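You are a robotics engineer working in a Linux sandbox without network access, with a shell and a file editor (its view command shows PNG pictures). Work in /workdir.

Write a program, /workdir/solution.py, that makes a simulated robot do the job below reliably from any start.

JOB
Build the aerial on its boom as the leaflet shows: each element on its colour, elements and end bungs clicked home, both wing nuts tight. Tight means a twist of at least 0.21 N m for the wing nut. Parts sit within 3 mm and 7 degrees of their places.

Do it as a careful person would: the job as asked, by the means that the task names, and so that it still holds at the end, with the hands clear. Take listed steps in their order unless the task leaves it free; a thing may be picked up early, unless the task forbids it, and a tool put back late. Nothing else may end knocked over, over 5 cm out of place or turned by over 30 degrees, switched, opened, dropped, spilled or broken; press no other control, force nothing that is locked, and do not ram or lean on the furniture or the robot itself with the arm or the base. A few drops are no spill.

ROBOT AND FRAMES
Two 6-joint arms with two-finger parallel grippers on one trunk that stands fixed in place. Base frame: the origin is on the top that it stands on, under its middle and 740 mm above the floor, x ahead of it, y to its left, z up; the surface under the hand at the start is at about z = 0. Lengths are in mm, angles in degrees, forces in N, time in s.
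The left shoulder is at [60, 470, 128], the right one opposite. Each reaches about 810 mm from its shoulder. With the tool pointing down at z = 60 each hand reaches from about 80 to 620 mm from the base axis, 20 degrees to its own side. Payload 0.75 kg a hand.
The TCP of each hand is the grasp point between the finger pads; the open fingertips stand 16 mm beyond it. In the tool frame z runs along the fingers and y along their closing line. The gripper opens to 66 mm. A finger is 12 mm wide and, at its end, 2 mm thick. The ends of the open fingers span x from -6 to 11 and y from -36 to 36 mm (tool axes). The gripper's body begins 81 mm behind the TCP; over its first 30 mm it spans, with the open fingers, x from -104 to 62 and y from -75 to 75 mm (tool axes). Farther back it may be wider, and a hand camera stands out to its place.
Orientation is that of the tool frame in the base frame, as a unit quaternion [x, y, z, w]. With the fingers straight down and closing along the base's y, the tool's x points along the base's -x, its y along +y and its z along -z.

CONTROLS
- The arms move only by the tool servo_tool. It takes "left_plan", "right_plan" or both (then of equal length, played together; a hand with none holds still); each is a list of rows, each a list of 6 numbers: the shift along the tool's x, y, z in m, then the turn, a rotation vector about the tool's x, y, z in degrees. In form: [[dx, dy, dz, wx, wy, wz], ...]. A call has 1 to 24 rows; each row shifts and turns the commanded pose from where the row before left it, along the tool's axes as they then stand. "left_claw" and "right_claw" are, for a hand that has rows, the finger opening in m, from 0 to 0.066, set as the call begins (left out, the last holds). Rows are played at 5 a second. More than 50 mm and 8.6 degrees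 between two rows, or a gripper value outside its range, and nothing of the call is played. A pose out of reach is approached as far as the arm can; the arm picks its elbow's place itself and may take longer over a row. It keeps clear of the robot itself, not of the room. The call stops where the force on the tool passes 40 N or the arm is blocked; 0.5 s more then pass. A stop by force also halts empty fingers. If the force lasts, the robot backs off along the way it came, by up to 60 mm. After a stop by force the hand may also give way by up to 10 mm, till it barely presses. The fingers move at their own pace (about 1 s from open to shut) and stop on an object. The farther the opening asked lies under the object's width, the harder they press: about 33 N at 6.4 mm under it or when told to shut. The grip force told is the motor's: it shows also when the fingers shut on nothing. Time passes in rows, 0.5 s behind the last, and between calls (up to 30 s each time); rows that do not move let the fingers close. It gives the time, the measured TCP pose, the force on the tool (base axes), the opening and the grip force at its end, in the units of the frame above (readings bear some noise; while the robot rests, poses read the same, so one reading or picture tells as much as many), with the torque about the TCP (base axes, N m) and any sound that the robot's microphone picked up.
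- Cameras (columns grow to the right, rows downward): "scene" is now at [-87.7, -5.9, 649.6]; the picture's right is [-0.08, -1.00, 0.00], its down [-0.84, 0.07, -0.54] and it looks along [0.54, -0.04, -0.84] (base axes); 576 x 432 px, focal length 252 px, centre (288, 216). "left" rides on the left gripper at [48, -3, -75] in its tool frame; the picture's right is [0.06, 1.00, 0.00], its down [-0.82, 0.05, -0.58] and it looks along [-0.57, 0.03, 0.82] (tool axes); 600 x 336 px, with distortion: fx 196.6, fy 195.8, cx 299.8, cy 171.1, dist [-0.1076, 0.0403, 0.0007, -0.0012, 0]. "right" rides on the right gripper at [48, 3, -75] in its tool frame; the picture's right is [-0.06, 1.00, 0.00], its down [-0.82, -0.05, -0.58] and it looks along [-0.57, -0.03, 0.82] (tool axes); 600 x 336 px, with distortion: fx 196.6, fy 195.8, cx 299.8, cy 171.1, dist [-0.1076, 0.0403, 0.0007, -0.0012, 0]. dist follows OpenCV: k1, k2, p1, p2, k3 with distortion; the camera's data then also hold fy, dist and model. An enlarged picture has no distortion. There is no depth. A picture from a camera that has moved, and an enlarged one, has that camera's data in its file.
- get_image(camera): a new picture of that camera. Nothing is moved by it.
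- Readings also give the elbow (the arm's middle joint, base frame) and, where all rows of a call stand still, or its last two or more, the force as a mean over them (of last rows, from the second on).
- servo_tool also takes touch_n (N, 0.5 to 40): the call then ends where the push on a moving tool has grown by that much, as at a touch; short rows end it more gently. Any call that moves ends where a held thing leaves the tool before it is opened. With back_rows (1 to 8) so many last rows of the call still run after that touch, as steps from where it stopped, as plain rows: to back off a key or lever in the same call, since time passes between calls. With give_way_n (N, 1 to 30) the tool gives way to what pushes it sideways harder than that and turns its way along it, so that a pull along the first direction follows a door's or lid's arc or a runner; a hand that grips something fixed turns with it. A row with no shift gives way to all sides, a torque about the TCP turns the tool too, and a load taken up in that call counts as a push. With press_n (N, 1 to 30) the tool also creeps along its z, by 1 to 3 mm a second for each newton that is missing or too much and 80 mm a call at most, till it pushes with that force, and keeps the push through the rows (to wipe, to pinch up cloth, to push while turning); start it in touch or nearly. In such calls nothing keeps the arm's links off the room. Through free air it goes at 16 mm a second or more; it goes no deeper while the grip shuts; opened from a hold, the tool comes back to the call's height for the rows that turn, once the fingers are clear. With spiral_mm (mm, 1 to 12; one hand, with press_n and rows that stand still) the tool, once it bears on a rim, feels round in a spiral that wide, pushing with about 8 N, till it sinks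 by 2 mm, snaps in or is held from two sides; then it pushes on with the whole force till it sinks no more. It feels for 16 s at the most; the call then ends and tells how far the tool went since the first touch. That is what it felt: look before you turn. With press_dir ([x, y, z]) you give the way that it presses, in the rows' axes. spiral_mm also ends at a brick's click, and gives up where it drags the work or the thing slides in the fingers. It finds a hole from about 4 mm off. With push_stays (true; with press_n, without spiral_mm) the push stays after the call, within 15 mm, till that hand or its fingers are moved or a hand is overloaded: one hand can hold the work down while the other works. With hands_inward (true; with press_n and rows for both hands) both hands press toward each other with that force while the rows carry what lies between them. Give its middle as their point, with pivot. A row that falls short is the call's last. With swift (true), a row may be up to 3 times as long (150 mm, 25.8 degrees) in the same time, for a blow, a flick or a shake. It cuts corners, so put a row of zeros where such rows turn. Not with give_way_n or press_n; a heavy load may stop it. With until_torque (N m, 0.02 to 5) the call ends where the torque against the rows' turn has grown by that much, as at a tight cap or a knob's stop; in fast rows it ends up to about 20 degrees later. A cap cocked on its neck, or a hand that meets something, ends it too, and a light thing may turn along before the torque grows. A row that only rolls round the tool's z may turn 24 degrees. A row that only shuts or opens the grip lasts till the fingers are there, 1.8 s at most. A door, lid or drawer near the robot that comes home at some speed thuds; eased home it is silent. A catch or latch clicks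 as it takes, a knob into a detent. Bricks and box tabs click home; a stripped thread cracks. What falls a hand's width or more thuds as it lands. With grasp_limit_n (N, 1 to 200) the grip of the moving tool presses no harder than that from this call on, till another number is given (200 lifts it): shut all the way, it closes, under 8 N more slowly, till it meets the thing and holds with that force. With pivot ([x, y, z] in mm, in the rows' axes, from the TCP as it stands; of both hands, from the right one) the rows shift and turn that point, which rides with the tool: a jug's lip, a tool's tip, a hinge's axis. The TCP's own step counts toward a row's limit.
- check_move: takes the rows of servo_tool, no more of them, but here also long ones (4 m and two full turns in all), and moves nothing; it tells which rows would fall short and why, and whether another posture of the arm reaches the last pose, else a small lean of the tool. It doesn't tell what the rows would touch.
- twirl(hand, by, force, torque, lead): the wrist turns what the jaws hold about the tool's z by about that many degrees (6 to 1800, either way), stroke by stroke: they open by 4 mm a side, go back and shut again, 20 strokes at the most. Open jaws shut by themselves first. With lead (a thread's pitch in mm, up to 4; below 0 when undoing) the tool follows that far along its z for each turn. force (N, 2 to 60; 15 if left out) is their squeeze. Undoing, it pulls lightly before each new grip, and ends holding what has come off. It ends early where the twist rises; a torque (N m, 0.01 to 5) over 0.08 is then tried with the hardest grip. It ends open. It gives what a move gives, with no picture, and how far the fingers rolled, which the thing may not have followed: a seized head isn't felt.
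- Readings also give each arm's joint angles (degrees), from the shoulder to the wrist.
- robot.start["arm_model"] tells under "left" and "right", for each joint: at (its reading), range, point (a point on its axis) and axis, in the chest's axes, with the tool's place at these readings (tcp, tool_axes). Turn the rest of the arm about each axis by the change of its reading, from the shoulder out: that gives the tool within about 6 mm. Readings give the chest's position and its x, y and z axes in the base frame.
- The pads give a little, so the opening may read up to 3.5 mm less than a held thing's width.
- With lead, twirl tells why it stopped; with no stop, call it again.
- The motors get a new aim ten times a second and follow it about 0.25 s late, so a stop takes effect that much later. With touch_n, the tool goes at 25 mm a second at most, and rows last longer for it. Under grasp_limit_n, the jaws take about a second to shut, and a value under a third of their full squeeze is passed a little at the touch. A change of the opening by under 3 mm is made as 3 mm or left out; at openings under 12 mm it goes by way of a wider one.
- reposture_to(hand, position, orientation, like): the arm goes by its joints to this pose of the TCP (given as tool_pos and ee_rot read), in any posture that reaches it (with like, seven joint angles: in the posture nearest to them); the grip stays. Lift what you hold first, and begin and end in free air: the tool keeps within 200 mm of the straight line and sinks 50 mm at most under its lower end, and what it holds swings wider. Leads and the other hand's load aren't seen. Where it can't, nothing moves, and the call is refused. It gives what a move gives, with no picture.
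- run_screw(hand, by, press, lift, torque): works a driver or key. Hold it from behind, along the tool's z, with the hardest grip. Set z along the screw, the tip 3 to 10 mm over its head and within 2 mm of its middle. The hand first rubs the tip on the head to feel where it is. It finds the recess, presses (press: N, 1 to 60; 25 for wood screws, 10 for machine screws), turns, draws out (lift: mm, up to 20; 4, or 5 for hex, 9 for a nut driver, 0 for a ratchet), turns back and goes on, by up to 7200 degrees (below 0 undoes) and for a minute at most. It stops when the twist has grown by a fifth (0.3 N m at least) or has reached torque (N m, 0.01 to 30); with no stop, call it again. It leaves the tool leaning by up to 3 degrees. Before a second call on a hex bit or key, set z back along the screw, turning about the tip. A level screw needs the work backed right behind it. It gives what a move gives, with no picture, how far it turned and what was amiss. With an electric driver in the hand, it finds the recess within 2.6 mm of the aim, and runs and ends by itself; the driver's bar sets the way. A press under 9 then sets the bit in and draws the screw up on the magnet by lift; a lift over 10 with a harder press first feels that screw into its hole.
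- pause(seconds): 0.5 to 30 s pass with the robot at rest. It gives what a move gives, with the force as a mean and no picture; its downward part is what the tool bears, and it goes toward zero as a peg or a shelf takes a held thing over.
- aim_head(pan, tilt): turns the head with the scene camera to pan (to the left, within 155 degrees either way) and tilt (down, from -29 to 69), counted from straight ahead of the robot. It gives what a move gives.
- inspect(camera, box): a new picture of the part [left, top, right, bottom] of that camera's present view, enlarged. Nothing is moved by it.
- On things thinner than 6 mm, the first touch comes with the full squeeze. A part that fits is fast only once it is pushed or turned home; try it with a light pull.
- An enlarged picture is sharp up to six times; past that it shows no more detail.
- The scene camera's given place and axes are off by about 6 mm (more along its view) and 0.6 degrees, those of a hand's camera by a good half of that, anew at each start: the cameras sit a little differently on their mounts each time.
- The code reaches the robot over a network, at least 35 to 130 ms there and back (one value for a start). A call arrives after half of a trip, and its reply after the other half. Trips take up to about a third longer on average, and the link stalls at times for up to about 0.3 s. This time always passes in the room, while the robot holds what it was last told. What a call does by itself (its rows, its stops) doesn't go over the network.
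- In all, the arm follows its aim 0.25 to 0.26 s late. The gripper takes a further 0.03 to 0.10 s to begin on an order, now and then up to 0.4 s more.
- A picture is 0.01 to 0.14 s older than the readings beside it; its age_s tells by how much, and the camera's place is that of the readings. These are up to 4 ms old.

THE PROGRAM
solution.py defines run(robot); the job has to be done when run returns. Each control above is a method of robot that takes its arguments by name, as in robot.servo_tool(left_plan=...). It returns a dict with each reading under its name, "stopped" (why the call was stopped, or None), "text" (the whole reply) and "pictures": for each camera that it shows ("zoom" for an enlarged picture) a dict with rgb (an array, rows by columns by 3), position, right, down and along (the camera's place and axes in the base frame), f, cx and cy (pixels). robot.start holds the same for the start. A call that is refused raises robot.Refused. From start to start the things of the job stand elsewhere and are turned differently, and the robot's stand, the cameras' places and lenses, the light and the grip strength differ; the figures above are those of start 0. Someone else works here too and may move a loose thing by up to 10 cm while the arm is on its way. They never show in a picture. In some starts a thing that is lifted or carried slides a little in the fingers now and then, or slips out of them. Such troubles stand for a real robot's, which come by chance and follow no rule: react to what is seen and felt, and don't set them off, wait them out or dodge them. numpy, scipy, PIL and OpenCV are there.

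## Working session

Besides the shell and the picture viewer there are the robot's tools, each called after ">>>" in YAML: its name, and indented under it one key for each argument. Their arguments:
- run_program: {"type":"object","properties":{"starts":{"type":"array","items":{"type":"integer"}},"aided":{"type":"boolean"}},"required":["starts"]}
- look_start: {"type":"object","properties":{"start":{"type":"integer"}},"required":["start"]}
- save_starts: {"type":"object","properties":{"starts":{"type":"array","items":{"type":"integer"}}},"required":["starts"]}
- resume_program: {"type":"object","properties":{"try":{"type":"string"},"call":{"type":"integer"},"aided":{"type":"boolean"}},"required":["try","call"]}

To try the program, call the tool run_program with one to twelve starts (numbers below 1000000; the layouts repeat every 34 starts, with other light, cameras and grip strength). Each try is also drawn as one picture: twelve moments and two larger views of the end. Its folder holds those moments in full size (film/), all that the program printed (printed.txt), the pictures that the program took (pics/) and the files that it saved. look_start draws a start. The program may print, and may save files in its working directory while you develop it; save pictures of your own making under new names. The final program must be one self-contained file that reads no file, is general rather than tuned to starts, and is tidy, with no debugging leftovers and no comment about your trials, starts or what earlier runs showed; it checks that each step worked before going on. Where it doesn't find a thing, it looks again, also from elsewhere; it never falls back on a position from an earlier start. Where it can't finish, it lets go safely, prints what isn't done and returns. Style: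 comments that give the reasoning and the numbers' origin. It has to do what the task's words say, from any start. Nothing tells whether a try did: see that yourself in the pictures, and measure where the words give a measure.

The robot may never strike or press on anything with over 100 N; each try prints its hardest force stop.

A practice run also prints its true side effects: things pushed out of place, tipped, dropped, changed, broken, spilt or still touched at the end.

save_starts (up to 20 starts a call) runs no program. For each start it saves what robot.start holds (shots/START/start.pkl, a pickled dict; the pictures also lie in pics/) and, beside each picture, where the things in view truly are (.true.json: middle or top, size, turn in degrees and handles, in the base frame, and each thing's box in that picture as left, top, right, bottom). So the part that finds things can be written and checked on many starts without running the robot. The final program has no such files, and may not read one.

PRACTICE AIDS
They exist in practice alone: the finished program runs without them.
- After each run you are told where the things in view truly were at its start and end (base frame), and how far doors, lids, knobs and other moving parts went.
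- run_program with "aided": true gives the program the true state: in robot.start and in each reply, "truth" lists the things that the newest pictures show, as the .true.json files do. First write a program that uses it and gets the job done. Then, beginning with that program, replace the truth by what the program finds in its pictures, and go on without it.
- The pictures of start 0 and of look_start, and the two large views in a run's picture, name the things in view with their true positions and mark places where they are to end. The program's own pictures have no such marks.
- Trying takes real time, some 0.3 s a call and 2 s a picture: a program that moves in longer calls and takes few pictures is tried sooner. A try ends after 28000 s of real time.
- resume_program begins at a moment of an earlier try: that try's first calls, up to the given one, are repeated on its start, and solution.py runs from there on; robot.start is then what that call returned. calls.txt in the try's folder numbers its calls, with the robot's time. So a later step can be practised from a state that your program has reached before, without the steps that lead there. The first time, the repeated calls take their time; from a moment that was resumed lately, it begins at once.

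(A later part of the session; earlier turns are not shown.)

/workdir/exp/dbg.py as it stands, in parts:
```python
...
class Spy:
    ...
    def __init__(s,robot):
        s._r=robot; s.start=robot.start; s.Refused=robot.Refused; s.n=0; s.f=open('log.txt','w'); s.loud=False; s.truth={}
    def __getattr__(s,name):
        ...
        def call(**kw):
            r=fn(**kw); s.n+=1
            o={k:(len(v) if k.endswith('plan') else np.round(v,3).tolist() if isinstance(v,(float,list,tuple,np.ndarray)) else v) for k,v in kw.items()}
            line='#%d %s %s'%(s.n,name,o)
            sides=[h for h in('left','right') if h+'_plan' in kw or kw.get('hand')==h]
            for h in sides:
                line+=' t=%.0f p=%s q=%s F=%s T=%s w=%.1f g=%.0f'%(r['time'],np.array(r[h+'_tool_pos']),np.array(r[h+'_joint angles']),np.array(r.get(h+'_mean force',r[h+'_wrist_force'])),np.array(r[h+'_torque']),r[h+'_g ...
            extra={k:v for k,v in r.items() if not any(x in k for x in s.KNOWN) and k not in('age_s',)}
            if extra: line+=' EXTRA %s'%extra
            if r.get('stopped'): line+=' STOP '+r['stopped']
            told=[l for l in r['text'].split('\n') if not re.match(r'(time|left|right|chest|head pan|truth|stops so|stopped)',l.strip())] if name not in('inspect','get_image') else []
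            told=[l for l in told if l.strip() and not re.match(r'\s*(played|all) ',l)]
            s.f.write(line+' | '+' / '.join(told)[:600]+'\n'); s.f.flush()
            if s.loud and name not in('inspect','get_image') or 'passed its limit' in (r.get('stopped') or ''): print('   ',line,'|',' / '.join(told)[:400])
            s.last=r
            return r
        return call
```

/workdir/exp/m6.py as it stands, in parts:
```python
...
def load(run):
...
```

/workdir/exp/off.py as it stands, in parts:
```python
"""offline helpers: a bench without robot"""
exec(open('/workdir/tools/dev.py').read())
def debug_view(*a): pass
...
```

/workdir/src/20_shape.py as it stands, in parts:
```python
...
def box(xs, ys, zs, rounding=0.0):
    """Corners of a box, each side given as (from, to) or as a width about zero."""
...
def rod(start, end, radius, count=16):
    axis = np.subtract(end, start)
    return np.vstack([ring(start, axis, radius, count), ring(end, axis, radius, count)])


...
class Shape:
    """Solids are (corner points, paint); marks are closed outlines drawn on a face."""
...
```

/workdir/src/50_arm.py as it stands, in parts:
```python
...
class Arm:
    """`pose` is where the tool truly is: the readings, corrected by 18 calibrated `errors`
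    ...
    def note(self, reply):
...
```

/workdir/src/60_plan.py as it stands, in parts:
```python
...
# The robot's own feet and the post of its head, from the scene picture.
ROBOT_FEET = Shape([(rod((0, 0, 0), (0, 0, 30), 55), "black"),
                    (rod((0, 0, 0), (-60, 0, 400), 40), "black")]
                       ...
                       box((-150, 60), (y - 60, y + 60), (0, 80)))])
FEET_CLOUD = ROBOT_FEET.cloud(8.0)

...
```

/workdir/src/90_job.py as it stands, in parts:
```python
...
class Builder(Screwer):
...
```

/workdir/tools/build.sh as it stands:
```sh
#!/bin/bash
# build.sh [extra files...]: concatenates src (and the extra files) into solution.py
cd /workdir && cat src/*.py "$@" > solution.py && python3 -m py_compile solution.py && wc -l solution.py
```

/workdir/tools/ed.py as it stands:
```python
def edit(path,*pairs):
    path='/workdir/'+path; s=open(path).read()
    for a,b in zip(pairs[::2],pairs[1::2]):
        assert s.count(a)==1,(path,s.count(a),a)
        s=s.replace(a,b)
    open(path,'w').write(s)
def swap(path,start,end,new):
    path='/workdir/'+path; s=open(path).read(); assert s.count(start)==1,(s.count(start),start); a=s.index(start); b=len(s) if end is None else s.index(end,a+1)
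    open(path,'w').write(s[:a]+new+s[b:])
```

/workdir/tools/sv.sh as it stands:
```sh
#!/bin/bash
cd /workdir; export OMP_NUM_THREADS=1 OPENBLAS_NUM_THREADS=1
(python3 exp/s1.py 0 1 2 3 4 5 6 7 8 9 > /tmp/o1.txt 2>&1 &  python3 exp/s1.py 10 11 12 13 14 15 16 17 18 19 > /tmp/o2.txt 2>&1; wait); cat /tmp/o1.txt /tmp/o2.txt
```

View /tmp/a.png

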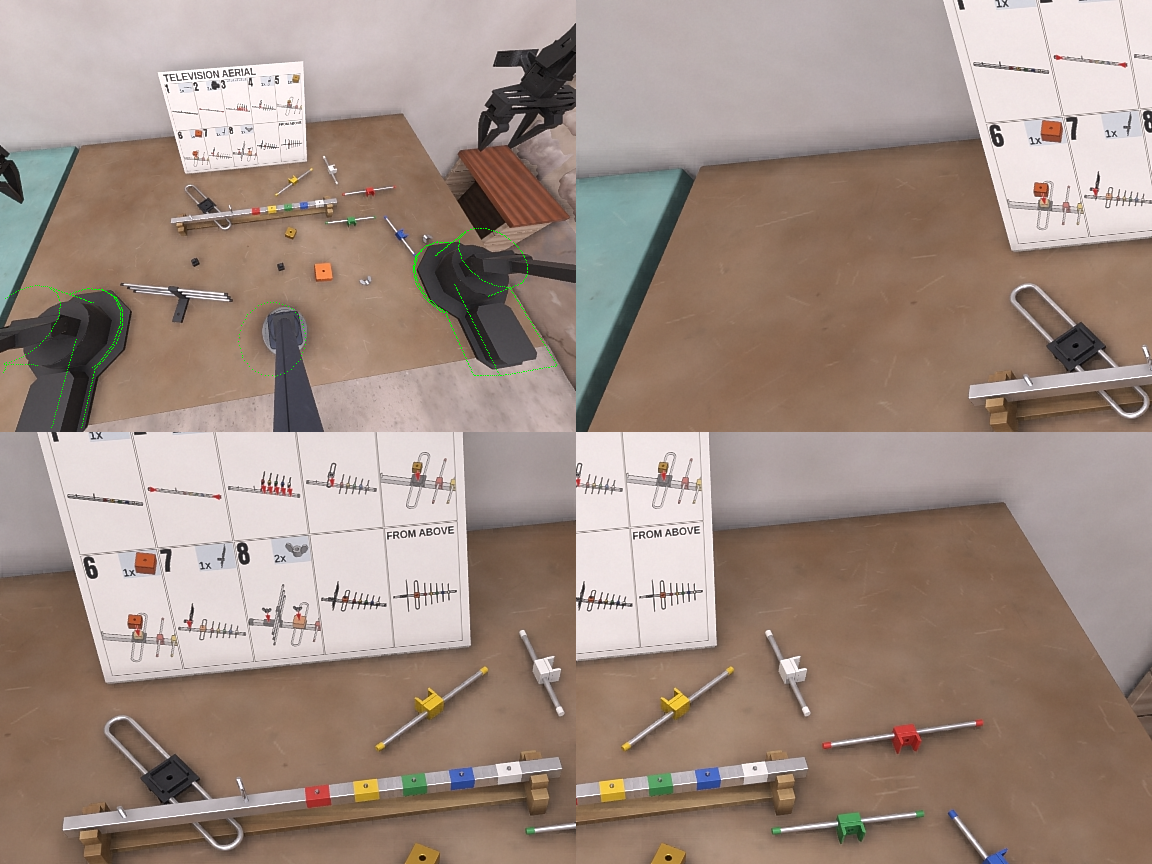

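```bash
cd /workdir && python3 - <<'E'
import sys; sys.path.insert(0,'tools')
from ed import *
swap('src/60_plan.py','ROBOT_FEET = Shape(','FEET_CLOUD','''ROBOT_FEET = Shape([(rod((0, 0, 0), (0, 0, 30), 48), "black"),
                    (rod((0, 0, 0), (-60, 0, 400), 28), "black")]
                   + [(solid, "black") for y in (470, -470) for solid in (
                       rod((60, y, 0), (60, y, 10), 103), rod((60, y, 0), (60, y, 150), 68),
                       box((-150, 60), (y - 60, y + 60), (0, 80)))])
''')
E
cat > exp/state.py <<'E'

import time as _time
_t0=_time.time()
def tell(robot,*names,cam='scene'):
    r=robot.get_image(camera=cam); tr=r.get('truth') or []; tr=tr['things'] if isinstance(tr,dict) else tr
    for t in tr:
        if any(n in t['name'] for n in names): print('   TRUTH',t['name'],t['centre'],t['yaw'],t.get('tilt'),{k:v for k,v in t.items() if k not in('name','centre','yaw','tilt','box','size')})
def save_state(b,robot):
    pickle.dump(({k:(t.pose,t.seat) for k,t in b.things.items()},[{k:(v.name if k=='held' and v else v) for k,v in a.__dict__.items() if k!='robot'} for a in b.arms],robot.n,(b.head.error,b.head.lens),
       {k:v for k,v in b.__dict__.items() if k not in('robot','things','arms','head','parts','boom','cradle','stand')}),open('state%d.pkl'%robot.n,'wb'))
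    print('STATE',robot.n,'wall %.0f'%(_time.time()-_t0),'cpu %.0f'%_time.process_time(),'sim %.0f'%getattr(robot,'t',0))
def load_state(robot,path):
    T,A,robot.n,H,rest=pickle.load(open(path,'rb'))
    real=Arm.__init__
    def fake(self,robot,side): pass
    Arm.__init__=fake; b=Builder(robot); Arm.__init__=real
    for k,(p,s) in T.items(): b.things[k].pose,b.things[k].seat=p,s
    b.head.error,b.head.lens=H; b.__dict__.update(rest)
    r=robot.pause(seconds=.5)
    for a,d in zip(b.arms,A):
        a.__dict__.update(d); a.robot=robot; a.held=b.things.get(a.held); a.note(r)
    return b
E
python3 - <<'E'
import sys; sys.path.insert(0,'/workdir/tools')
from ed import *
edit('exp/dbg.py',"            s.last=r\n","            s.last=r; s.t=r.get('time',s.t)\n","s.loud=False; s.truth={}","s.loud=False; s.truth={}; s.t=0",
"line='#%d %s %s'%(s.n,name,o)","line='#%d [%.0f] %s %s'%(s.n,_time.time()-_t0,name,o)")
E
cat > tools/x.sh <<'E'
#!/bin/bash
/workdir/tools/build.sh exp/dbg.py exp/state.py "$@"
E
tools/x.sh; (tools/sv.sh > /tmp/sv.txt 2>&1; tail -50 /tmp/sv.txt)
```

```text
2127 solution.py
tools/sv.sh: line 3:  6407 Killed                     python3 exp/s1.py 10 11 12 13 14 15 16 17 18 19 > /tmp/o2.txt 2>&1
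0 56s 77 pics stand 0.72 leaflet 0.96 0.54 missing [] boom [ 372. -100.]
1 36s 52 pics stand 0.73 leaflet 0.98 0.48 missing [] boom [380.  -7.]
    {'first bun': 0.5, 'second bu': 0.8, 'red eleme': 2.6, 'yellow el': 1.4, 'green ele': 0.6, 'blue elem': 2.0, 'white ele': 2.2, 'dipole': 1.8, 'block': 1.5, 'cover': 0.6, 'reflector': 1.8, 'first nut': 2.1, 'second nu': 1.8, 'boom': 0.0, 'cradle': 0.0, 'leaflet': 5.6}
2 36s 53 pics stand 0.69 leaflet 0.96 0.52 missing [] boom [327. -68.]
3 35s 49 pics stand 0.70 leaflet 0.99 0.45 missing [] boom [379. -52.]
4 50s 73 pics stand 0.66 leaflet 0.88 0.45 missing [] boom [381. -15.]
5 50s 64 pics stand 0.70 leaflet 0.98 0.47 missing [] boom [369.  -4.]
6 54s 70 pics stand 0.72 leaflet 0.97 0.48 missing [] boom [ 369. -111.]
    {'first bun': 1.2, 'second bu': 1.1, 'red eleme': 0.6, 'yellow el': 0.3, 'green ele': 0.3, 'blue elem': 1.5, 'white ele': 1.0, 'dipole': 1.8, 'block': 1.1, 'cover': 1.0, 'reflector': 1.3, 'first nut': 3.6, 'second nu': 0.8, 'boom': 0.0, 'cradle': 0.0, 'leaflet': 2.6}
7 58s 62 pics stand 0.70 leaflet 0.98 0.48 missing [] boom [319.  26.]
8 60s 72 pics stand 0.71 leaflet 0.99 0.5  missing ['second nut'] boom [273. -10.]
9 55s 62 pics stand 0.66 leaflet 1.0 0.44  missing [] boom [378.  -1.]
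```

```bash
cd /workdir && free -m; cat /sys/fs/cgroup/memory.max 2>/dev/null; cat /tmp/o2.txt; cat exp/s1.py; ps aux --sort=-rss | head -5
```

```text
               total        used        free      shared  buff/cache   available
Mem:            3984         354        3624          13         225        3630
Swap:              0           0           0
exec(open('/workdir/tools/dev.py').read())
import io, contextlib
DV=[]
def debug_view(view,items,label): DV.append((view,items,label))
class FakeHead:
    def __init__(s,st):
        s.pics=[loadpic(f) for f in sorted(glob.glob(f'/workdir/runs/02[23]_start{st}/pics/*zoom.png'))]; s.error=np.eye(4); s.n=0
        s.wide=loadpic(sorted(glob.glob(f'/workdir/runs/02[23]_start{st}/pics/*scene.png'))[-1])
    def view(s,p):
        v=View(p); v.frame=v.frame@s.error; v.blockers=[(ROBOT_FEET,np.eye(4),0.)]; return v
    def picture_of(s,pts):
        s.n+=1; V=[s.view(p) for p in s.pics]
        if np.ptp(pts[:,2])>200: return V[-1]
        c=pts.mean(0); v=max(V[:8],key=lambda v:(np.minimum(v.project(c),v.size-v.project(c))/v.size).min())
        return v if v.shows(c[None],20)[0] or 1 else s.view(s.wide)
def survey(st):
    things=all_things(); h=FakeHead(st); views=[h.view(p) for p in h.pics[:8]]
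    stand=Shape([(s,'') for k in('boom','cradle') for s in things[k].shape.solids])
    things['boom'].pose=things['cradle'].pose=find_boom(h,views,stand); things['leaflet'].pose=find_leaflet(h,things['leaflet'])
    T=list(things.values()); search(h,views,T[:13],T[13:])
    return things,h
if __name__=='__main__':
  for st in map(int,sys.argv[1:]):
    t=time.time(); buf=io.StringIO(); DV.clear()
    with contextlib.redirect_stdout(buf): things,h=survey(st)
    L=buf.getvalue().split('\n'); open(f'/tmp/sv{st}.txt','w').write(buf.getvalue())
    print(st,'%.0fs'%(time.time()-t),h.n,'pics',L[0][:10],L[1][:17],'missing',[k for k,x in things.items() if x.pose is None],'boom',things['boom'].pose[:2,3].round())
    pickle.dump({k:x.pose for k,x in things.items()},open(f'/workdir/exp/sv{st}.pkl','wb'))
    v=h.view(h.wide); v.blockers=[]; Image.fromarray(overlay(v,[(x.shape,x.pose) for x in things.values() if x.pose is not None],2)[80:760]).save(f'/tmp/sv{st}.png')
    f=f'/workdir/shots/{st}/pics/000_scene.true.json'
    tr=json.load(open(f))['things'] if glob.glob(f) else []
    if tr:
        tb=[x for x in tr if 'boom' in x['name']][0]; C=shift(*tb['centre'][:2])@turn(z=tb['yaw'])@inv(things['boom'].pose); P=np.array([x['centre'] for x in tr])
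        print('   ',{k[:9]:np.linalg.norm((P-carry(C,x.middle))[:,:2],axis=1).min().round(1).item() for k,x in things.items() if x.pose is not None})
USER       PID %CPU %MEM    VSZ   RSS TTY      STAT START   TIME COMMAND
root         1  0.2  0.3  66008 13704 ?        S<Ll 13:53   1:06 /process_api --firecracker-init --addr 0.0.0.0:2024 --max-ws-buffer-size 32768 --block-local-connections --log-vsock-port 5002 --control-vsock-port 5001 --listen-vsock-port 2024 --tcp-readiness-only --auth-required
agent     6434  0.0  0.1   7112  4208 ?        R    20:46   0:00 ps aux --sort=-rss
agent      450  0.0  0.0   6140  3628 ?        Ss   13:53   0:00 bash /dev/fd/3
```

>>> run_program:
  starts: [1]
  aided: true

```text
start 1: the program ran to its end; ended at 1785 s after 1040 calls; force stops 1, the hardest at 47 N; side effects: none; picture: runs/036_start1/film.png
truly, at the start (base frame, mm): loop dipole middle [275.0, 403.0, 9.0], turned 96.0 degrees; brass matching block middle [514.0, 45.0, 9.0], turned 49.0 degrees; orange rain cover middle [295.0, 19.0, 11.0], turned 17.0 degrees; three-rod reflector middle [376.0, 294.0, 42.0], turned 90.0 degrees; red element middle [320.0, -521.0, 9.0], turned -48.0 degrees; yellow element middle [463.0, -284.0, 9.0], turned 83.0 degrees; green element middle [431.0, -28.0, 9.0], turned 3.0 degrees; blue element middle [109.0, -229.0, 9.0], turned 14.0 degrees; white element middle [161.0, -27.0, 9.0], turned -113.0 degrees; wing nut middle [367.0, -382.0, 7.0], turned 75.0 degrees; wing nut middle [459.0, -346.0, 7.0], turned 144.0 degrees; black end bung middle [315.0, 187.0, 12.0], turned -113.0 degrees; black end bung middle [237.0, 70.0, 12.0], turned -109.0 degrees; aerial boom middle [378.0, -10.0, 56.0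], turned -90.0 degrees; leaflet middle [676.0, -3.0, 133.0], turned -92.0 degrees
truly, at the end (base frame, mm): loop dipole middle [379.0, 58.0, 45.0], turned 90.0 degrees; brass matching block middle [498.0, 129.0, 13.0], turned 3.0 degrees; orange rain cover middle [230.0, 159.0, 11.0], turned -1.0 degrees; three-rod reflector middle [376.0, 294.0, 42.0], turned 90.0 degrees; red element middle [378.0, -9.0, 48.0], turned -90.0 degrees; yellow element middle [378.0, -56.0, 48.0], turned -90.0 degrees; green element middle [378.0, -103.0, 48.0], turned 90.0 degrees; blue element middle [378.0, -150.0, 48.0], turned 90.0 degrees; white element middle [378.0, -197.0, 48.0], turned -90.0 degrees; wing nut middle [367.0, -382.0, 7.0], turned 75.0 degrees; wing nut middle [459.0, -346.0, 7.0], turned 144.0 degrees; black end bung middle [378.0, -252.0, 37.0], turned -91.0 degrees; black end bung middle [378.0, 233.0, 37.0], turned 180.0 degrees
ck [-1.04  0.6   0.  ] [-1.86 -0.92 26.53 -0.61 -0.06 -0.18] past entry 6.968724491324494 [0.8, -1.3, 19.6]
  down [-5.71  1.67  2.98  0.97  1.11 -0.02]
    #872 [1236] servo_tool {'left_plan': 7} t=1500 p=[366.1  55.   69.9] q=[  53.    35.9    0.    66.9    1.7   77.4 -127.1] F=[-1.4  2.4  6.9] T=[-0.16 -0.13 -0.06] w=23.7 g=32 STOP stopped in row 5 (left hand): the force on the tool passed its limit at 47 N (the readings are from after the stop); the commanded pose is now the measured one | 
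  push [-5.31  0.96  3.48  0.63  0.88 -0.25]
Trying again: the block did not go home
  grip block 0.07 0.15 [-1.9  -0.11 -0.5  -0.08  1.27  0.09] [ 6.49  2.01  2.76 -0.12 11.99 -0.06] 23.7
[v213][v214]  spot block 0.46 [ -2.32 -13.53   8.7   -3.17  -0.19   2.35]
MOVE 889 block left 0 mount [498. 147.  17.] mount
[v215]  spot block 0.47 [  0.72 -10.06   0.63  -0.12  -0.21   0.5 ]
[v216]  spot block 0.35 [ 0.22  0.52  0.08  1.91  0.01 -0.32]
  closed 16.3 26 [-0.24  0.39 -0.01  0.12  0.02  0.11]
Trying again: the fingers missed the block
MOVE 915 block left 0 mount [499. 137.  18.] mount
[v217]  spot block 0.38 [-0.12  5.65 -0.15  0.58 -0.07  0.17]
[v218]  spot block 0.48 [-2.84 -9.41 -4.43  0.75  2.06  0.04]
  closed 16.3 26 [-0.49  0.59 -3.99 -0.12 -0.12 -0.08]
Trying again: the fingers missed the block
MOVE 940 block left 0 mount [496. 133.  13.] mount
[v219]  spot block 0.37 [ 1.17 -2.78  1.57  0.14  0.64  0.75]
[v220]  spot block 0.36 [ 0.22 -0.23  1.15  0.03  0.   -0.39]
  closed 16.3 26 [-0.3  -1.   -0.95  0.05 -0.08  0.07]
Trying again: the fingers missed the block
MOVE 968 block left 0 mount [497. 130.  16.] mount
[v221]  spot block 0.38 [ 0.23  3.96 -0.44 -0.18 -0.22 -0.22]
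[v222]  spot block 0.36 [ 0.42 -0.12  1.04 -0.16 -0.76  0.42]
  closed 16.3 26 [ 0.06 -0.16  0.58 -0.05  0.1  -0.04]
Trying again: the fingers missed the block
MOVE 991 block left 0 mount [498. 134.  16.] mount
[v223]  spot block 0.38 [-0.5   4.98 -0.22  0.11 -0.35 -0.23]
[v224]  spot block 0.38 [ 0.43  0.28  0.92 -0.11 -0.83  0.46]
  closed 16.3 26 [-0.87 -0.52  0.09  0.1   0.26 -0.09]
Trying again: the fingers missed the block
MOVE 1018 block left 0 mount [498. 139.  17.] mount
[v225]  spot block 0.38 [ 0.47 -4.87  0.01  0.05 -0.15  0.36]
[v226]  spot block 0.39 [ 0.3   0.19  0.58  0.48 -0.39 -0.36]
  closed 16.3 26 [-0.1  -0.95  1.89 -0.08  0.11 -0.06]
Trying again: the fingers missed the block
Stopped: the block can't be fitted
Not done: block, cover, reflector, first nut, second nut
```

```bash
cd /workdir && cut -c1-230 runs/036_start1/printed.txt | grep -v '^\[v[0-9]*\]  search' | head -330
```

```text
[v1]stand 0.7354926911085519 [ 0.    0.    7.13  0.02 -0.17  0.  ]
[v2]leaflet 0.94 0.54 [682.9    2.53] [ 2.9  -3.47 -0.37 -0.02 -0.04 -0.97]
[v77][v78][v79][v80][v81][v82][v83]calib left [ 0.26 -0.29  0.29  1.3   0.18  0.06 -0.93 -1.76  1.61  0.1   0.33  0.    1.27  0.13  0.29  0.28  0.11  0.  ] [array([1.1, 0.8, 0.3, 0.2, 0.3, 0.1]), array([ 0.8, -0.6,  0.1,  0.2,  0.
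[v84][v85][v86][v87][v88][v89][v90]calib right [-0.08 -0.9   0.15  1.8   2.14 -2.74 13.08  0.02  2.46 -0.3   0.81 -0.    1.85  0.32 -0.41 -0.12 -0.48 -0.03] [array([-1. , -1.7, -0. ,  1. , -0.6, -0.3]), array([ 1.4, -0.4,  1.1, -0
STATE 143 wall 259 cpu 101 sim 261
MOVE 151 first bung left 10 move [315. 189.  12.] [128. 100.]
[v91]  spot first bung 0.9 [-0.61  0.38  0.13 -0.31  0.32  1.35]
[v92]  spot first bung 0.82 [-0.22 -0.38  0.32  0.05  0.06  0.2 ]
  closed 15.9 17 [-0.64  0.85 -0.51  0.16  0.08  0.42]
  grip first bung 0.84 0.88 [ 0.12  0.03 -0.36  0.01 -0.26 -0.03] [ 1.28  0.03 -0.34  0.1   7.91 -0.11] 15.9
[v93]  grip first bung 0.85 0.85 [ 0.49 -0.   -0.63 -0.07  0.8  -0.16] [ 0.49 -0.   -0.64 -0.06  0.81 -0.16] 15.9
[v94][v95]  spot first bung 0.85 [-0.26 -0.91  1.67 -0.27  0.55  0.18]
MOVE 179 first bung right 5 mount [140.  99.  10.] mount
[v96]  spot first bung 0.76 [1.63 1.45 0.47 0.22 0.48 0.03]
[v97]  spot first bung 0.77 [-0.04 -0.39  0.45  0.17  0.18 -0.09]
  closed 15.9 17 [-0.38  0.64  1.77  0.05  0.01  0.22]
  grip first bung 0.79 0.79 [ 0.3  -0.01  1.69 -0.08 -0.49 -0.02] [ 0.3  -0.    1.7  -0.06 -0.46 -0.05] 15.9
[v98][v99]  boom 0.95 [ 8.   -0.13 -0.72] [0.02 0.   0.05]
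  grip first bung 0.73 0.74 [ 0.01  0.02  0.08 -0.06  0.11 -0.09] [ 0.02  0.02  0.08 -0.05  0.11 -0.1 ] 15.9
[v100][v101]  boom 0.96 [-9.13 -0.26  0.39] [ 0.02 -0.    0.04]
[v102]  boom 0.94 [-0.18 -0.21  0.36] [ 0.03 -0.01  0.06]
  in [-0.38 -9.38 -0.73 -0.41  0.43 -0.29]
  push 4 [ 1.13 -4.89  0.3  -0.28 -0.06 -0.29] [ 0.58  0.61 -0.41  0.    0.16  0.08] [-3.7, -15.1, -1.4] [-2.8, 10.3, 2.0] None
  push 10 [ 1.04 -0.72  0.74 -0.05  0.03 -0.45] [ 0.57  0.72 -0.22 -0.08  0.25  0.16] [-3.0, -19.4, -1.4] [-1.9, 18.9, 4.0] snap
[v103]  boom 0.91 [-1.72  0.76  0.27] [ 0.01 -0.01  0.2 ]
[v104]  seat first bung 0.94 [ 1.31 -0.35 -0.32 -0.06  0.03 -0.29]
STATE 221 wall 355 cpu 106 sim 395
MOVE 230 second bung left 10 move [238.  72.  12.] [270. 124.]
[v105]  spot second bung 0.81 [-0.5  -1.63  1.   -0.09  0.35  0.19]
[v106]  spot second bung 0.78 [ 0.18 -0.12  0.06 -0.09  0.09 -0.06]
  closed 15.9 17 [ 0.13 -0.08 -0.68 -0.17  0.18 -0.06]
  grip second bung 0.83 0.83 [-1.12  0.03 -0.23  0.05  0.25 -0.16] [-1.11  0.03 -0.25  0.04  0.25 -0.15] 15.9
[v107]  grip second bung 0.85 0.85 [ 0.21  0.02 -0.31 -0.15  0.01 -0.11] [ 0.21  0.02 -0.31 -0.14  0.01 -0.11] 15.9
[v108][v109]  spot second bung 0.91 [ 1.08 -1.47  1.28 -0.2  -0.14  0.03]
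MOVE 257 second bung left 5 mount [261. 129.  10.] mount
[v110]  spot second bung 0.89 [-0.42  0.74 -0.6  -0.12  0.1  -0.08]
[v111]  spot second bung 0.86 [-0.14  0.26  0.21  0.01  0.15 -0.09]
  closed 15.9 17 [-0.24 -0.16  0.88 -0.14  0.14  0.26]
  grip second bung 0.75 0.74 [-0.63  0.03  0.73 -0.07 -0.32  0.01] [-0.64  0.02  0.76 -0.03 -0.33 -0.01] 15.9
[v112][v113]  boom 0.83 [-0.12  0.93  0.8 ] [ 0.05 -0.06  0.19]
  grip second bung 0.62 0.62 [ 0.02  0.03 -0.01  0.13  0.05 -0.14] [ 0.01  0.03 -0.    0.14  0.03 -0.13] 15.9
[v114][v115]  boom 0.97 [0.86 0.34 0.09] [-0.02 -0.    0.08]
[v116]  boom 0.97 [0.11 0.39 0.26] [-0.02 -0.    0.03]
  in [-0.03  8.88 -1.39  0.41  0.23  0.34]
  push 4 [ 0.04  4.08  0.3   0.25  0.06 -0.3 ] [-0.02 -1.37 -0.07 -0.23  0.25 -0.07] [-6.8, 15.0, -1.7] [-2.3, -8.0, 0.3] None
  push 10 [-0.05  1.97  0.29 -0.08  0.06  0.02] [ 0.09 -1.36 -0.07 -0.07  0.24 -0.08] [-4.3, 20.2, -2.5] [-2.8, -15.4, 0.5] None
  push 15 [-0.04 -1.02  1.16 -0.72  0.21  0.35] [ 0.19 -1.13  0.06  0.1   0.41 -0.15] [-4.7, 25.6, -2.5] [-1.9, -22.8, -1.0] snap
[v117]  boom 0.96 [2.09 0.62 0.25] [-0.01 -0.   -0.04]
[v118]  seat second bung 0.9 [-0.8   0.   -0.13 -0.05 -0.06  0.14]
STATE 301 wall 455 cpu 110 sim 533
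MOVE 310 green element right 12 move [434. -24.   9.] [ 272. -140.]
[v119]  spot green element 0.75 [-0.02  0.74  0.01 -0.24  0.51  0.79]
[v120]  spot green element 0.75 [-0.26  0.19  1.07 -0.17  0.7  -0.14]
  closed 21.4 22 [ 0.43  0.49  0.3   0.05 -0.08  0.07]
  grip green element 0.7 0.71 [ 0.91 -0.14 -1.07  0.85 -1.15  0.42] [ 0.89 -0.13 -1.01  0.82 -1.12  0.4 ] 21.4
[v121]  grip green element 0.56 0.55 [ 0.06  0.01 -0.11 -0.   -0.28 -0.02] [ 0.06  0.02 -0.13 -0.01 -0.28 -0.02] 21.4
[v122][v123]  spot green element 0.63 [ 1.13 -0.38  1.37  0.98 -0.55  0.06]
MOVE 347 block left 2 free [517.  49.   8.] [500. 190.]
[v124]  spot block 0.94 [-1.13  0.79 -0.43 -0.33  0.04  0.98]
[v125]  spot block 0.92 [-0.24 -0.06  0.12  0.16  0.16  0.03]
  closed 24.8 26 [-1.32 -0.26 -0.32  0.05  0.29  0.02]
  grip block 0.92 0.92 [-1.23  0.08 -0.07 -0.14 -0.57 -0.07] [-1.23  0.09 -0.08 -0.15 -0.57 -0.09] 24.8
[v126]  grip block 0.93 0.93 [ 0.04 -0.01 -0.07  0.03 -0.01 -0.17] [ 0.04 -0.01 -0.07  0.03 -0.01 -0.17] 24.8
[v127][v128]  spot block 0.94 [ 0.54  0.57 -0.76  0.06  0.4  -0.04]
MOVE 374 cover left 0 mount [296.  22.  11.] [230. 160.]
[v129]  spot cover 0.93 [-0.46 -0.31  1.07 -0.07  0.3   0.49]
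[v130]  spot cover 0.92 [-0.11 -0.01  0.29 -0.09  0.09 -0.03]
  closed 39.8 41 [ 0.48 -0.08  0.7  -0.41 -0.15 -0.23]
  grip cover 0.87 0.87 [-0.14  0.03  0.54 -0.02 -0.32 -0.24] [-0.11  0.02  0.54 -0.   -0.14 -0.26] 39.8
[v131]  grip cover 0.86 0.86 [ 0.04 -0.01 -0.06  0.01  0.11 -0.03] [ 0.03 -0.01 -0.06  0.01  0.06 -0.03] 39.8
[v132][v133]  spot cover 0.93 [-0.73  0.44  1.37 -0.01  0.33  0.07]
MOVE 401 red element right 11 move [ 326. -521.    9.] [ 320. -500.]
[v134]  spot red element 0.54 [-0.3   2.17  2.3  -0.14 -0.74  0.22]
[v135]  spot red element 0.77 [-0.12 -0.43  1.37 -1.45  0.3   0.66]
  closed 21.4 22 [-0.2   0.13 -0.29 -0.01  0.03 -0.13]
  grip red element 0.65 0.66 [ 0.66 -0.04 -0.81 -0.11  0.41 -0.36] [ 0.66 -0.03 -0.82 -0.18  0.42 -0.41] 21.4
[v136]  grip red element 0.64 0.62 [ 0.27  0.01 -0.38 -0.08  1.5   0.01] [ 0.29  0.   -0.42 -0.04  1.52  0.05] 21.4
[v137][v138]  spot red element 0.62 [-0.27 -1.53  2.   -0.31  0.43 -0.76]
MOVE 429 red element right 0 mount [ 320. -501.   14.] mount
[v139]  spot red element 0.66 [-0.17 -0.24 -0.62 -0.05 -0.14  1.15]
[v140]  spot red element 0.73 [-0.07  0.5   0.34  0.13 -0.27 -0.04]
  closed 17.0 18 [ 0.05 -0.4  -0.19 -0.17 -0.09 -0.24]
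  grip red element 0.71 0.69 [ 0.19 -0.04 -0.89 -0.03 -1.21 -0.16] [ 0.15 -0.05 -0.84 -0.   -1.23 -0.16] 17.0
[v141]  grip red element 0.45 0.45 [ 0.16 -0.01 -0.36  0.02  0.12  0.05] [ 0.16 -0.02 -0.36  0.05  0.12  0.04] 17.0
[v142][v143]  boom 0.71 [ 0.92  1.14 -0.4 ] [-0.39  1.23  0.06]
  push 4 [ 0.25  0.52  2.19  0.24 -0.17  0.16] [3.1, 4.6, 14.6] None
  push 10 [ 0.05  0.32  2.    0.23 -0.05 -0.18] [2.1, 2.1, 17.7] None
  push 15 [-0.36 -0.08  0.8   0.23 -0.05 -0.19] [-0.4, -0.6, 14.7] snap
[v144]  boom 0.81 [-0.17  0.52 -0.06] [-0.21  0.97 -0.12]
[v145]  seat red element 0.57 [ 0.1   0.15  0.39  0.74 -0.25 -0.11]
STATE 461 wall 642 cpu 125 sim 791
MOVE 469 yellow element right 10 move [ 468. -281.    9.] [ 500. -260.]
[v146]  spot yellow element 0.56 [-1.07  2.63  1.25 -0.66 -0.04  0.52]
[v147]  spot yellow element 0.6 [ 0.35 -0.79 -0.14 -0.75 -0.28  0.71]
  closed 21.4 22 [ 0.4   0.24  0.39  0.1  -0.08  0.03]
  grip yellow element 0.53 0.54 [ 0.57 -0.17 -0.35  0.54 -0.08 -0.11] [ 0.58 -0.16 -0.3   0.55 -0.   -0.09] 21.4
[v148]  grip yellow element 0.54 0.54 [ 0.5  -0.02  0.38  0.1   2.13 -0.01] [ 0.52 -0.    0.47  0.05  2.28 -0.03] 21.4
[v149][v150]  spot yellow element 0.47 [ 0.18 -1.12  0.77 -0.27 -0.09 -2.7 ]
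MOVE 498 yellow element right 0 mount [ 500. -261.   13.] mount
[v151]  spot yellow element 0.51 [-0.1  -0.28  1.    0.4   0.95 -0.18]
[v152]  spot yellow element 0.53 [ 0.08  0.16 -0.45  0.12  0.    0.  ]
  closed 16.8 18 [ 0.14  0.54  0.81  0.13 -0.06 -0.04]
  grip yellow element 0.53 0.54 [ 0.61  0.02  0.89 -0.27  0.22  0.13] [ 0.58  0.03  0.94 -0.27  0.26  0.11] 16.8
[v153]  grip yellow element 0.49 0.48 [ 0.03  0.06 -0.02 -0.11 -0.   -0.02] [-0.04  0.07  0.08 -0.18 -0.08  0.  ] 16.8
[v154][v155]  boom 0.73 [-0.14  0.74  0.16] [ 0.03  0.26 -0.13]
  push 4 [-0.22  1.08  4.23  0.49 -0.33  0.02] [-2.8, -1.5, 8.7] None
  push 10 [-0.22  1.08  4.03  0.49 -0.33  0.02] [-1.4, -1.8, 17.3] None
  push 15 [-0.23  1.09  4.04  0.49 -0.21  0.02] [0.0, -0.7, 16.8] None
  push 20 [-0.35  0.22  0.09  0.03  0.03  0.02] [3.3, 2.7, 22.9] snap
[v156]  boom 0.77 [-0.39  0.34  0.21] [ 0.11  0.89 -0.11]
[v157]  seat yellow element 0.51 [ 0.03  0.32  0.63  0.46 -0.42  0.03]
STATE 534 wall 738 cpu 132 sim 911
MOVE 542 green element right 10 move [ 261. -140.   10.] [ 260. -140.]
[v158]  spot green element 0.44 [-1.84  0.55 -0.48 -1.11  0.09 -0.11]
[v159]  spot green element 0.53 [ 1.42  0.21 -0.54  0.72 -0.13  1.12]
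  closed 21.4 22 [ 0.3   0.37  0.14  0.14 -0.16  0.28]
  grip green element 0.64 0.64 [ 1.36 -0.09 -1.21  0.66  2.02 -0.28] [ 1.66 -0.1  -0.93  0.65  3.33 -0.27] 21.4
[v160]  grip green element 0.52 0.52 [ 0.31 -0.02  0.26 -0.07  1.33  0.  ] [ 0.27 -0.02  0.24 -0.09  1.21 -0.  ] 21.4
[v161][v162]  spot green element 0.33 [ 0.78 -0.44  0.97 -0.15 -1.07 -1.13]
MOVE 571 green element right 0 mount [ 261. -140.   13.] mount
[v163]  spot green element 0.33 [-3.7   0.12  0.88 -0.19 -0.79  0.84]
Trying again: the green element is not where it was
MOVE 588 green element right 0 mount [ 260. -139.   12.] mount
[v165]  spot green element 0.5 [ 0.44 -0.39  0.72  0.04 -1.01 -0.03]
[v166]  spot green element 0.56 [-0.12 -0.13 -0.09  0.03  0.43  0.04]
  closed 17.0 18 [-0.01  0.28 -0.1   0.19 -0.06 -0.06]
  grip green element 0.67 0.67 [ 0.45 -0.06 -0.57  0.19 -0.17 -0.04] [ 0.44 -0.08 -0.57  0.24 -0.22 -0.04] 17.0
[v167]  grip green element 0.47 0.46 [ 0.17 -0.06 -0.28  0.05 -0.06  0.08] [ 0.18 -0.06 -0.28  0.04 -0.05  0.08] 17.0
[v168][v169]  boom 0.67 [-0.1   0.33  0.02] [-0.    0.03 -0.07]
  push 4 [-0.79 -0.52  2.09  0.5  -0.13 -0.04] [0.7, -1.3, 3.7] None
  push 10 [-0.7  -0.61  1.7   0.51 -0.02 -0.16] [0.2, 0.2, 12.7] None
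  push 15 [-0.3  -0.1   0.51  0.51 -0.02 -0.04] [1.3, 2.0, 17.2] snap
[v170]  boom 0.78 [-0.08  0.1   0.35] [ 0.06  0.9  -0.02]
[v171]  seat green element 0.48 [ 0.03  0.32  0.6   0.11 -0.31 -0.11]
STATE 620 wall 869 cpu 150 sim 1063
MOVE 628 blue element right 11 move [ 111. -227.    9.] [ 110. -230.]
[v172]  spot blue element 0.66 [ 1.12 -0.94  3.42  0.02  0.07  0.43]
[v173]  spot blue element 0.75 [-0.6  -0.22 -0.86 -0.23 -1.07  0.1 ]
  closed 21.4 22 [-0.15  0.61  0.67  0.07 -0.12 -0.02]
  grip blue element 0.85 0.85 [-0.67  0.02  0.82 -0.36  0.55 -0.26] [-0.71  0.02  0.88 -0.34  0.49 -0.27] 21.4
[v174]  grip blue element 0.7 0.69 [ 0.25  0.07 -0.72 -0.35  0.69 -0.06] [-0.09  0.01 -0.26 -0.15 -0.02 -0.05] 21.4
[v175][v176]  spot blue element 0.64 [ 1.24  0.87  1.82 -0.07 -0.06 -0.37]
MOVE 654 blue element right 0 mount [ 111. -229.   14.] mount
[v177]  spot blue element 0.64 [-1.87 -0.17  1.32  1.1  -0.1   0.09]
[v178]  spot blue element 0.67 [-0.01  0.78 -1.13  0.03  0.18  0.05]
  closed 17.0 18 [ 0.23  0.38 -0.68 -0.02  0.36 -0.16]
  grip blue element 0.59 0.58 [ 0.87 -0.04 -0.54 -0.06 -0.3  -0.07] [ 0.96 -0.03 -0.65  0.   -0.26  0.01] 17.0
[v179]  grip blue element 0.51 0.52 [ 0.23 -0.   -0.36  0.08  0.14  0.03] [ 0.22  0.02 -0.35  0.02  0.14  0.04] 17.0
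[v180][v181]  boom 0.63 [-0.2   0.1   0.25] [-0.11 -0.16  0.07]
  push 4 [ 0.57 -0.01  1.43  0.14 -0.17 -0.11] [0.5, 1.1, 12.9] None
  push 10 [ 0.67 -0.51  1.03  0.03 -0.17 -0.  ] [1.4, 0.9, 18.1] None
  push 15 [-0.03 -0.21  0.35  0.03 -0.06 -0.  ] [1.6, 2.3, 20.0] snap
[v182]  boom 0.74 [-0.01  0.04  0.34] [ 0.02  0.76 -0.02]
[v183]  seat blue element 0.52 [ 0.05  0.23  0.53  0.29 -0.24 -0.05]
STATE 681 wall 954 cpu 155 sim 1165
MOVE 689 white element left 12 move [162. -24.   9.] [160. -14.]
[v184]  spot white element 0.57 [ 0.03 -2.06  1.1  -0.48  0.28  0.31]
[v185]  spot white element 0.6 [-0.44 -0.05  1.23  0.4   0.72  0.28]
  closed 21.4 22 [-0.36  0.37  0.54 -0.1   0.13 -0.09]
  grip white element 0.51 0.51 [ 1.01  0.08 -1.01  0.77 -1.13 -0.51] [ 1.01  0.08 -1.01  0.77 -1.13 -0.51] 21.4
[v186]  grip white element 0.48 0.48 [ 0.02  0.02  0.11  0.01  0.41 -0.09] [ 0.02  0.02  0.11  0.01  0.39 -0.09] 21.4
[v187][v188]  spot white element 0.67 [ 0.23 -0.55  1.55  0.25 -0.75 -0.43]
MOVE 728 white element right 10 move [170. -21.  11.] [170. -20.]
[v189]  spot white element 0.54 [ 1.72 -0.11  0.19 -0.41  0.64 -0.06]
[v190]  spot white element 0.61 [-1.02  0.09 -0.52 -0.11  0.82  0.96]
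  closed 21.4 22 [0.36 0.3  1.95 0.18 0.02 0.27]
  grip white element 0.45 0.46 [ 1.53  0.16  1.27  0.02 -0.14  0.15] [2.02 0.1  1.49 0.2  1.74 0.23] 21.4
[v191]  grip white element 0.39 0.41 [ 0.39 -0.18 -0.12  0.37  1.07 -0.17] [ 2.39 -0.42  0.81  0.82  8.36  0.1 ] 21.4
[v192][v193]  spot white element 0.4 [-0.02 -0.41  2.29  0.33 -0.07 -0.29]
MOVE 756 white element right 0 mount [170. -20.  14.] mount
[v194]  spot white element 0.43 [ 0.39  0.33 -0.73 -0.43 -0.21  0.3 ]
[v195]  spot white element 0.5 [-0.09 -0.32 -0.01 -0.31 -0.17 -0.12]
  closed 17.0 18 [ 0.47 -0.03  0.07 -0.01 -0.05  0.03]
  grip white element 0.4 0.41 [-1.18  0.11  0.09  0.11 -1.96 -0.05] [-1.65  0.14  0.62 -0.09 -2.58  0.02] 17.0
[v196]  grip white element 0.41 0.4 [ 1.08 -0.2  -1.3   0.25  0.36  0.31] [ 1.08 -0.23 -1.33  0.36  0.33  0.31] 17.0
[v197][v198]  boom 0.66 [0.05 0.15 0.35] [0.03 0.   0.07]
  push 4 [ 0.16  1.17  1.21  0.17 -0.09  0.04] [1.2, 1.6, 14.3] snap
[v199]  boom 0.72 [-1.52 -0.42  0.55] [-0.06  0.3   0.26]
[v200]  seat white element 0.49 [ 0.04  0.1   0.14  0.59 -0.26 -0.1 ]
STATE 783 wall 1110 cpu 169 sim 1350
MOVE 791 dipole left 0 mount [272. 403.   9.] mount
[v201]  spot dipole 0.47 [-0.07  3.05 -0.7  -0.12  0.15 -0.49]
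[v202]  spot dipole 0.45 [-0.22 -0.23  0.1   0.58 -0.14 -0.14]
  closed 43.2 44 [-0.3   0.04 -0.2   0.33 -0.08 -0.13]
  grip dipole 0.5 0.5 [-1.11  0.28  1.61 -0.49 -3.09 -0.32] [-1.09  0.31  1.58 -0.59 -3.06 -0.36] 43.2
[v203]  grip dipole 0.52 0.52 [-0.14  0.    0.18  0.06 -0.12  0.04] [-0.19  0.04  0.25 -0.02 -0.17  0.01] 43.2
[v204][v205]  boom 0.87 [ 1.07 -0.48 -0.77] [-0.05  0.06  0.09]
  peck [0. 0. 0.] [ 1.3  -1.05 35.77 -0.44 -0.37  0.12] past entry 2.229535615501433 [0.1, 1.4, 7.4]
   push [ 0.97 -1.25 35.74 -1.09 -0.37  0.02]
  peck [0.  1.2 0. ] [-0.05 -0.75 30.28  0.04  0.12 -0.07] past entry 7.721637899577232 [0.5, -0.7, 0.6]
  down [ 0.01 -0.78  0.91 -0.06  0.06 -0.01]
  push [-0.71  0.11 -1.38  0.1   0.06 -0.02]
[v206]  boom 0.79 [-0.76 -0.61 -0.92] [-0.12  0.2   0.04]
[v207]  seat dipole 0.44 [-0.67 -0.2  -0.53  2.07  2.81 -0.26]
STATE 828 wall 1171 cpu 173 sim 1426
MOVE 836 block left 0 mount [501. 191.   8.] mount
[v208]  spot block 0.9 [ 0.09  0.23 -0.3   0.14  0.14  0.04]
[v209]  spot block 0.85 [-0.02  0.05  0.39  0.16 -0.11  0.06]
  closed 24.8 26 [ 0.17  0.31 -0.54  0.08  0.05  0.2 ]
  grip block 0.89 0.89 [-0.5   0.06 -0.73 -0.06 -0.7  -0.16] [-0.54  0.07 -0.73 -0.08 -0.88 -0.2 ] 24.8
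[v210]  grip block 0.86 0.86 [-0.08  0.02  0.08  0.08 -0.58  0.02] [-0.09  0.02  0.1   0.09 -0.59  0.03] 24.8
[v211][v212]  boom 0.77 [ 5.42 -0.16 -4.67] [-0.16  1.2   0.05]
  peck [0. 0. 0.] [ 2.95 -0.08 38.15 -1.17 -1.21  0.19] past entry -4.646418267054727 [-0.4, -1.0, 19.1]
   push [ 0.66 -0.7  37.14 -1.06 -0.87 -0.04]
  peck [0.  1.2 0. ] [ 0.94 -2.1  34.53 -1.18 -0.86 -0.05] past entry -1.0326301510814204 [1.4, -2.2, 25.3]
   push [ 0.84 -2.   33.83 -1.06 -0.75 -0.05]
  peck [-1.04  0.6   0.  ] [-1.86 -0.92 26.53 -0.61 -0.06 -0.18] past entry 6.968724491324494 [0.8, -1.3, 19.6]
  down [-5.71  1.67  2.98  0.97  1.11 -0.02]
    #872 [1236] servo_tool {'left_plan': 7} t=1500 p=[366.1  55.   69.9] q=[  53.    35.9    0.    66.9    1.7   77.4 -127.1] F=[-1.4  2.4  6.9] T=[-0.16 -0.13 -0.06] w=23.7 g=32 STOP stopped in row 5 (left hand): the force on the
  push [-5.31  0.96  3.48  0.63  0.88 -0.25]
Trying again: the block did not go home
  grip block 0.07 0.15 [-1.9  -0.11 -0.5  -0.08  1.27  0.09] [ 6.49  2.01  2.76 -0.12 11.99 -0.06] 23.7
[v213][v214]  spot block 0.46 [ -2.32 -13.53   8.7   -3.17  -0.19   2.35]
MOVE 889 block left 0 mount [498. 147.  17.] mount
[v215]  spot block 0.47 [  0.72 -10.06   0.63  -0.12  -0.21   0.5 ]
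[v216]  spot block 0.35 [ 0.22  0.52  0.08  1.91  0.01 -0.32]
  closed 16.3 26 [-0.24  0.39 -0.01  0.12  0.02  0.11]
Trying again: the fingers missed the block
MOVE 915 block left 0 mount [499. 137.  18.] mount
[v217]  spot block 0.38 [-0.12  5.65 -0.15  0.58 -0.07  0.17]
[v218]  spot block 0.48 [-2.84 -9.41 -4.43  0.75  2.06  0.04]
  closed 16.3 26 [-0.49  0.59 -3.99 -0.12 -0.12 -0.08]
Trying again: the fingers missed the block
MOVE 940 block left 0 mount [496. 133.  13.] mount
[v219]  spot block 0.37 [ 1.17 -2.78  1.57  0.14  0.64  0.75]
[v220]  spot block 0.36 [ 0.22 -0.23  1.15  0.03  0.   -0.39]
  closed 16.3 26 [-0.3  -1.   -0.95  0.05 -0.08  0.07]
Trying again: the fingers missed the block
MOVE 968 block left 0 mount [497. 130.  16.] mount
[v221]  spot block 0.38 [ 0.23  3.96 -0.44 -0.18 -0.22 -0.22]
[v222]  spot block 0.36 [ 0.42 -0.12  1.04 -0.16 -0.76  0.42]
  closed 16.3 26 [ 0.06 -0.16  0.58 -0.05  0.1  -0.04]
Trying again: the fingers missed the block
MOVE 991 block left 0 mount [498. 134.  16.] mount
[v223]  spot block 0.38 [-0.5   4.98 -0.22  0.11 -0.35 -0.23]
[v224]  spot block 0.38 [ 0.43  0.28  0.92 -0.11 -0.83  0.46]
  closed 16.3 26 [-0.87 -0.52  0.09  0.1   0.26 -0.09]
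Trying again: the fingers missed the block
MOVE 1018 block left 0 mount [498. 139.  17.] mount
[v225]  spot block 0.38 [ 0.47 -4.87  0.01  0.05 -0.15  0.36]
[v226]  spot block 0.39 [ 0.3   0.19  0.58  0.48 -0.39 -0.36]
  closed 16.3 26 [-0.1  -0.95  1.89 -0.08  0.11 -0.06]
Trying again: the fingers missed the block
Stopped: the block can't be fitted
Not done: block, cover, reflector, first nut, second nut
```

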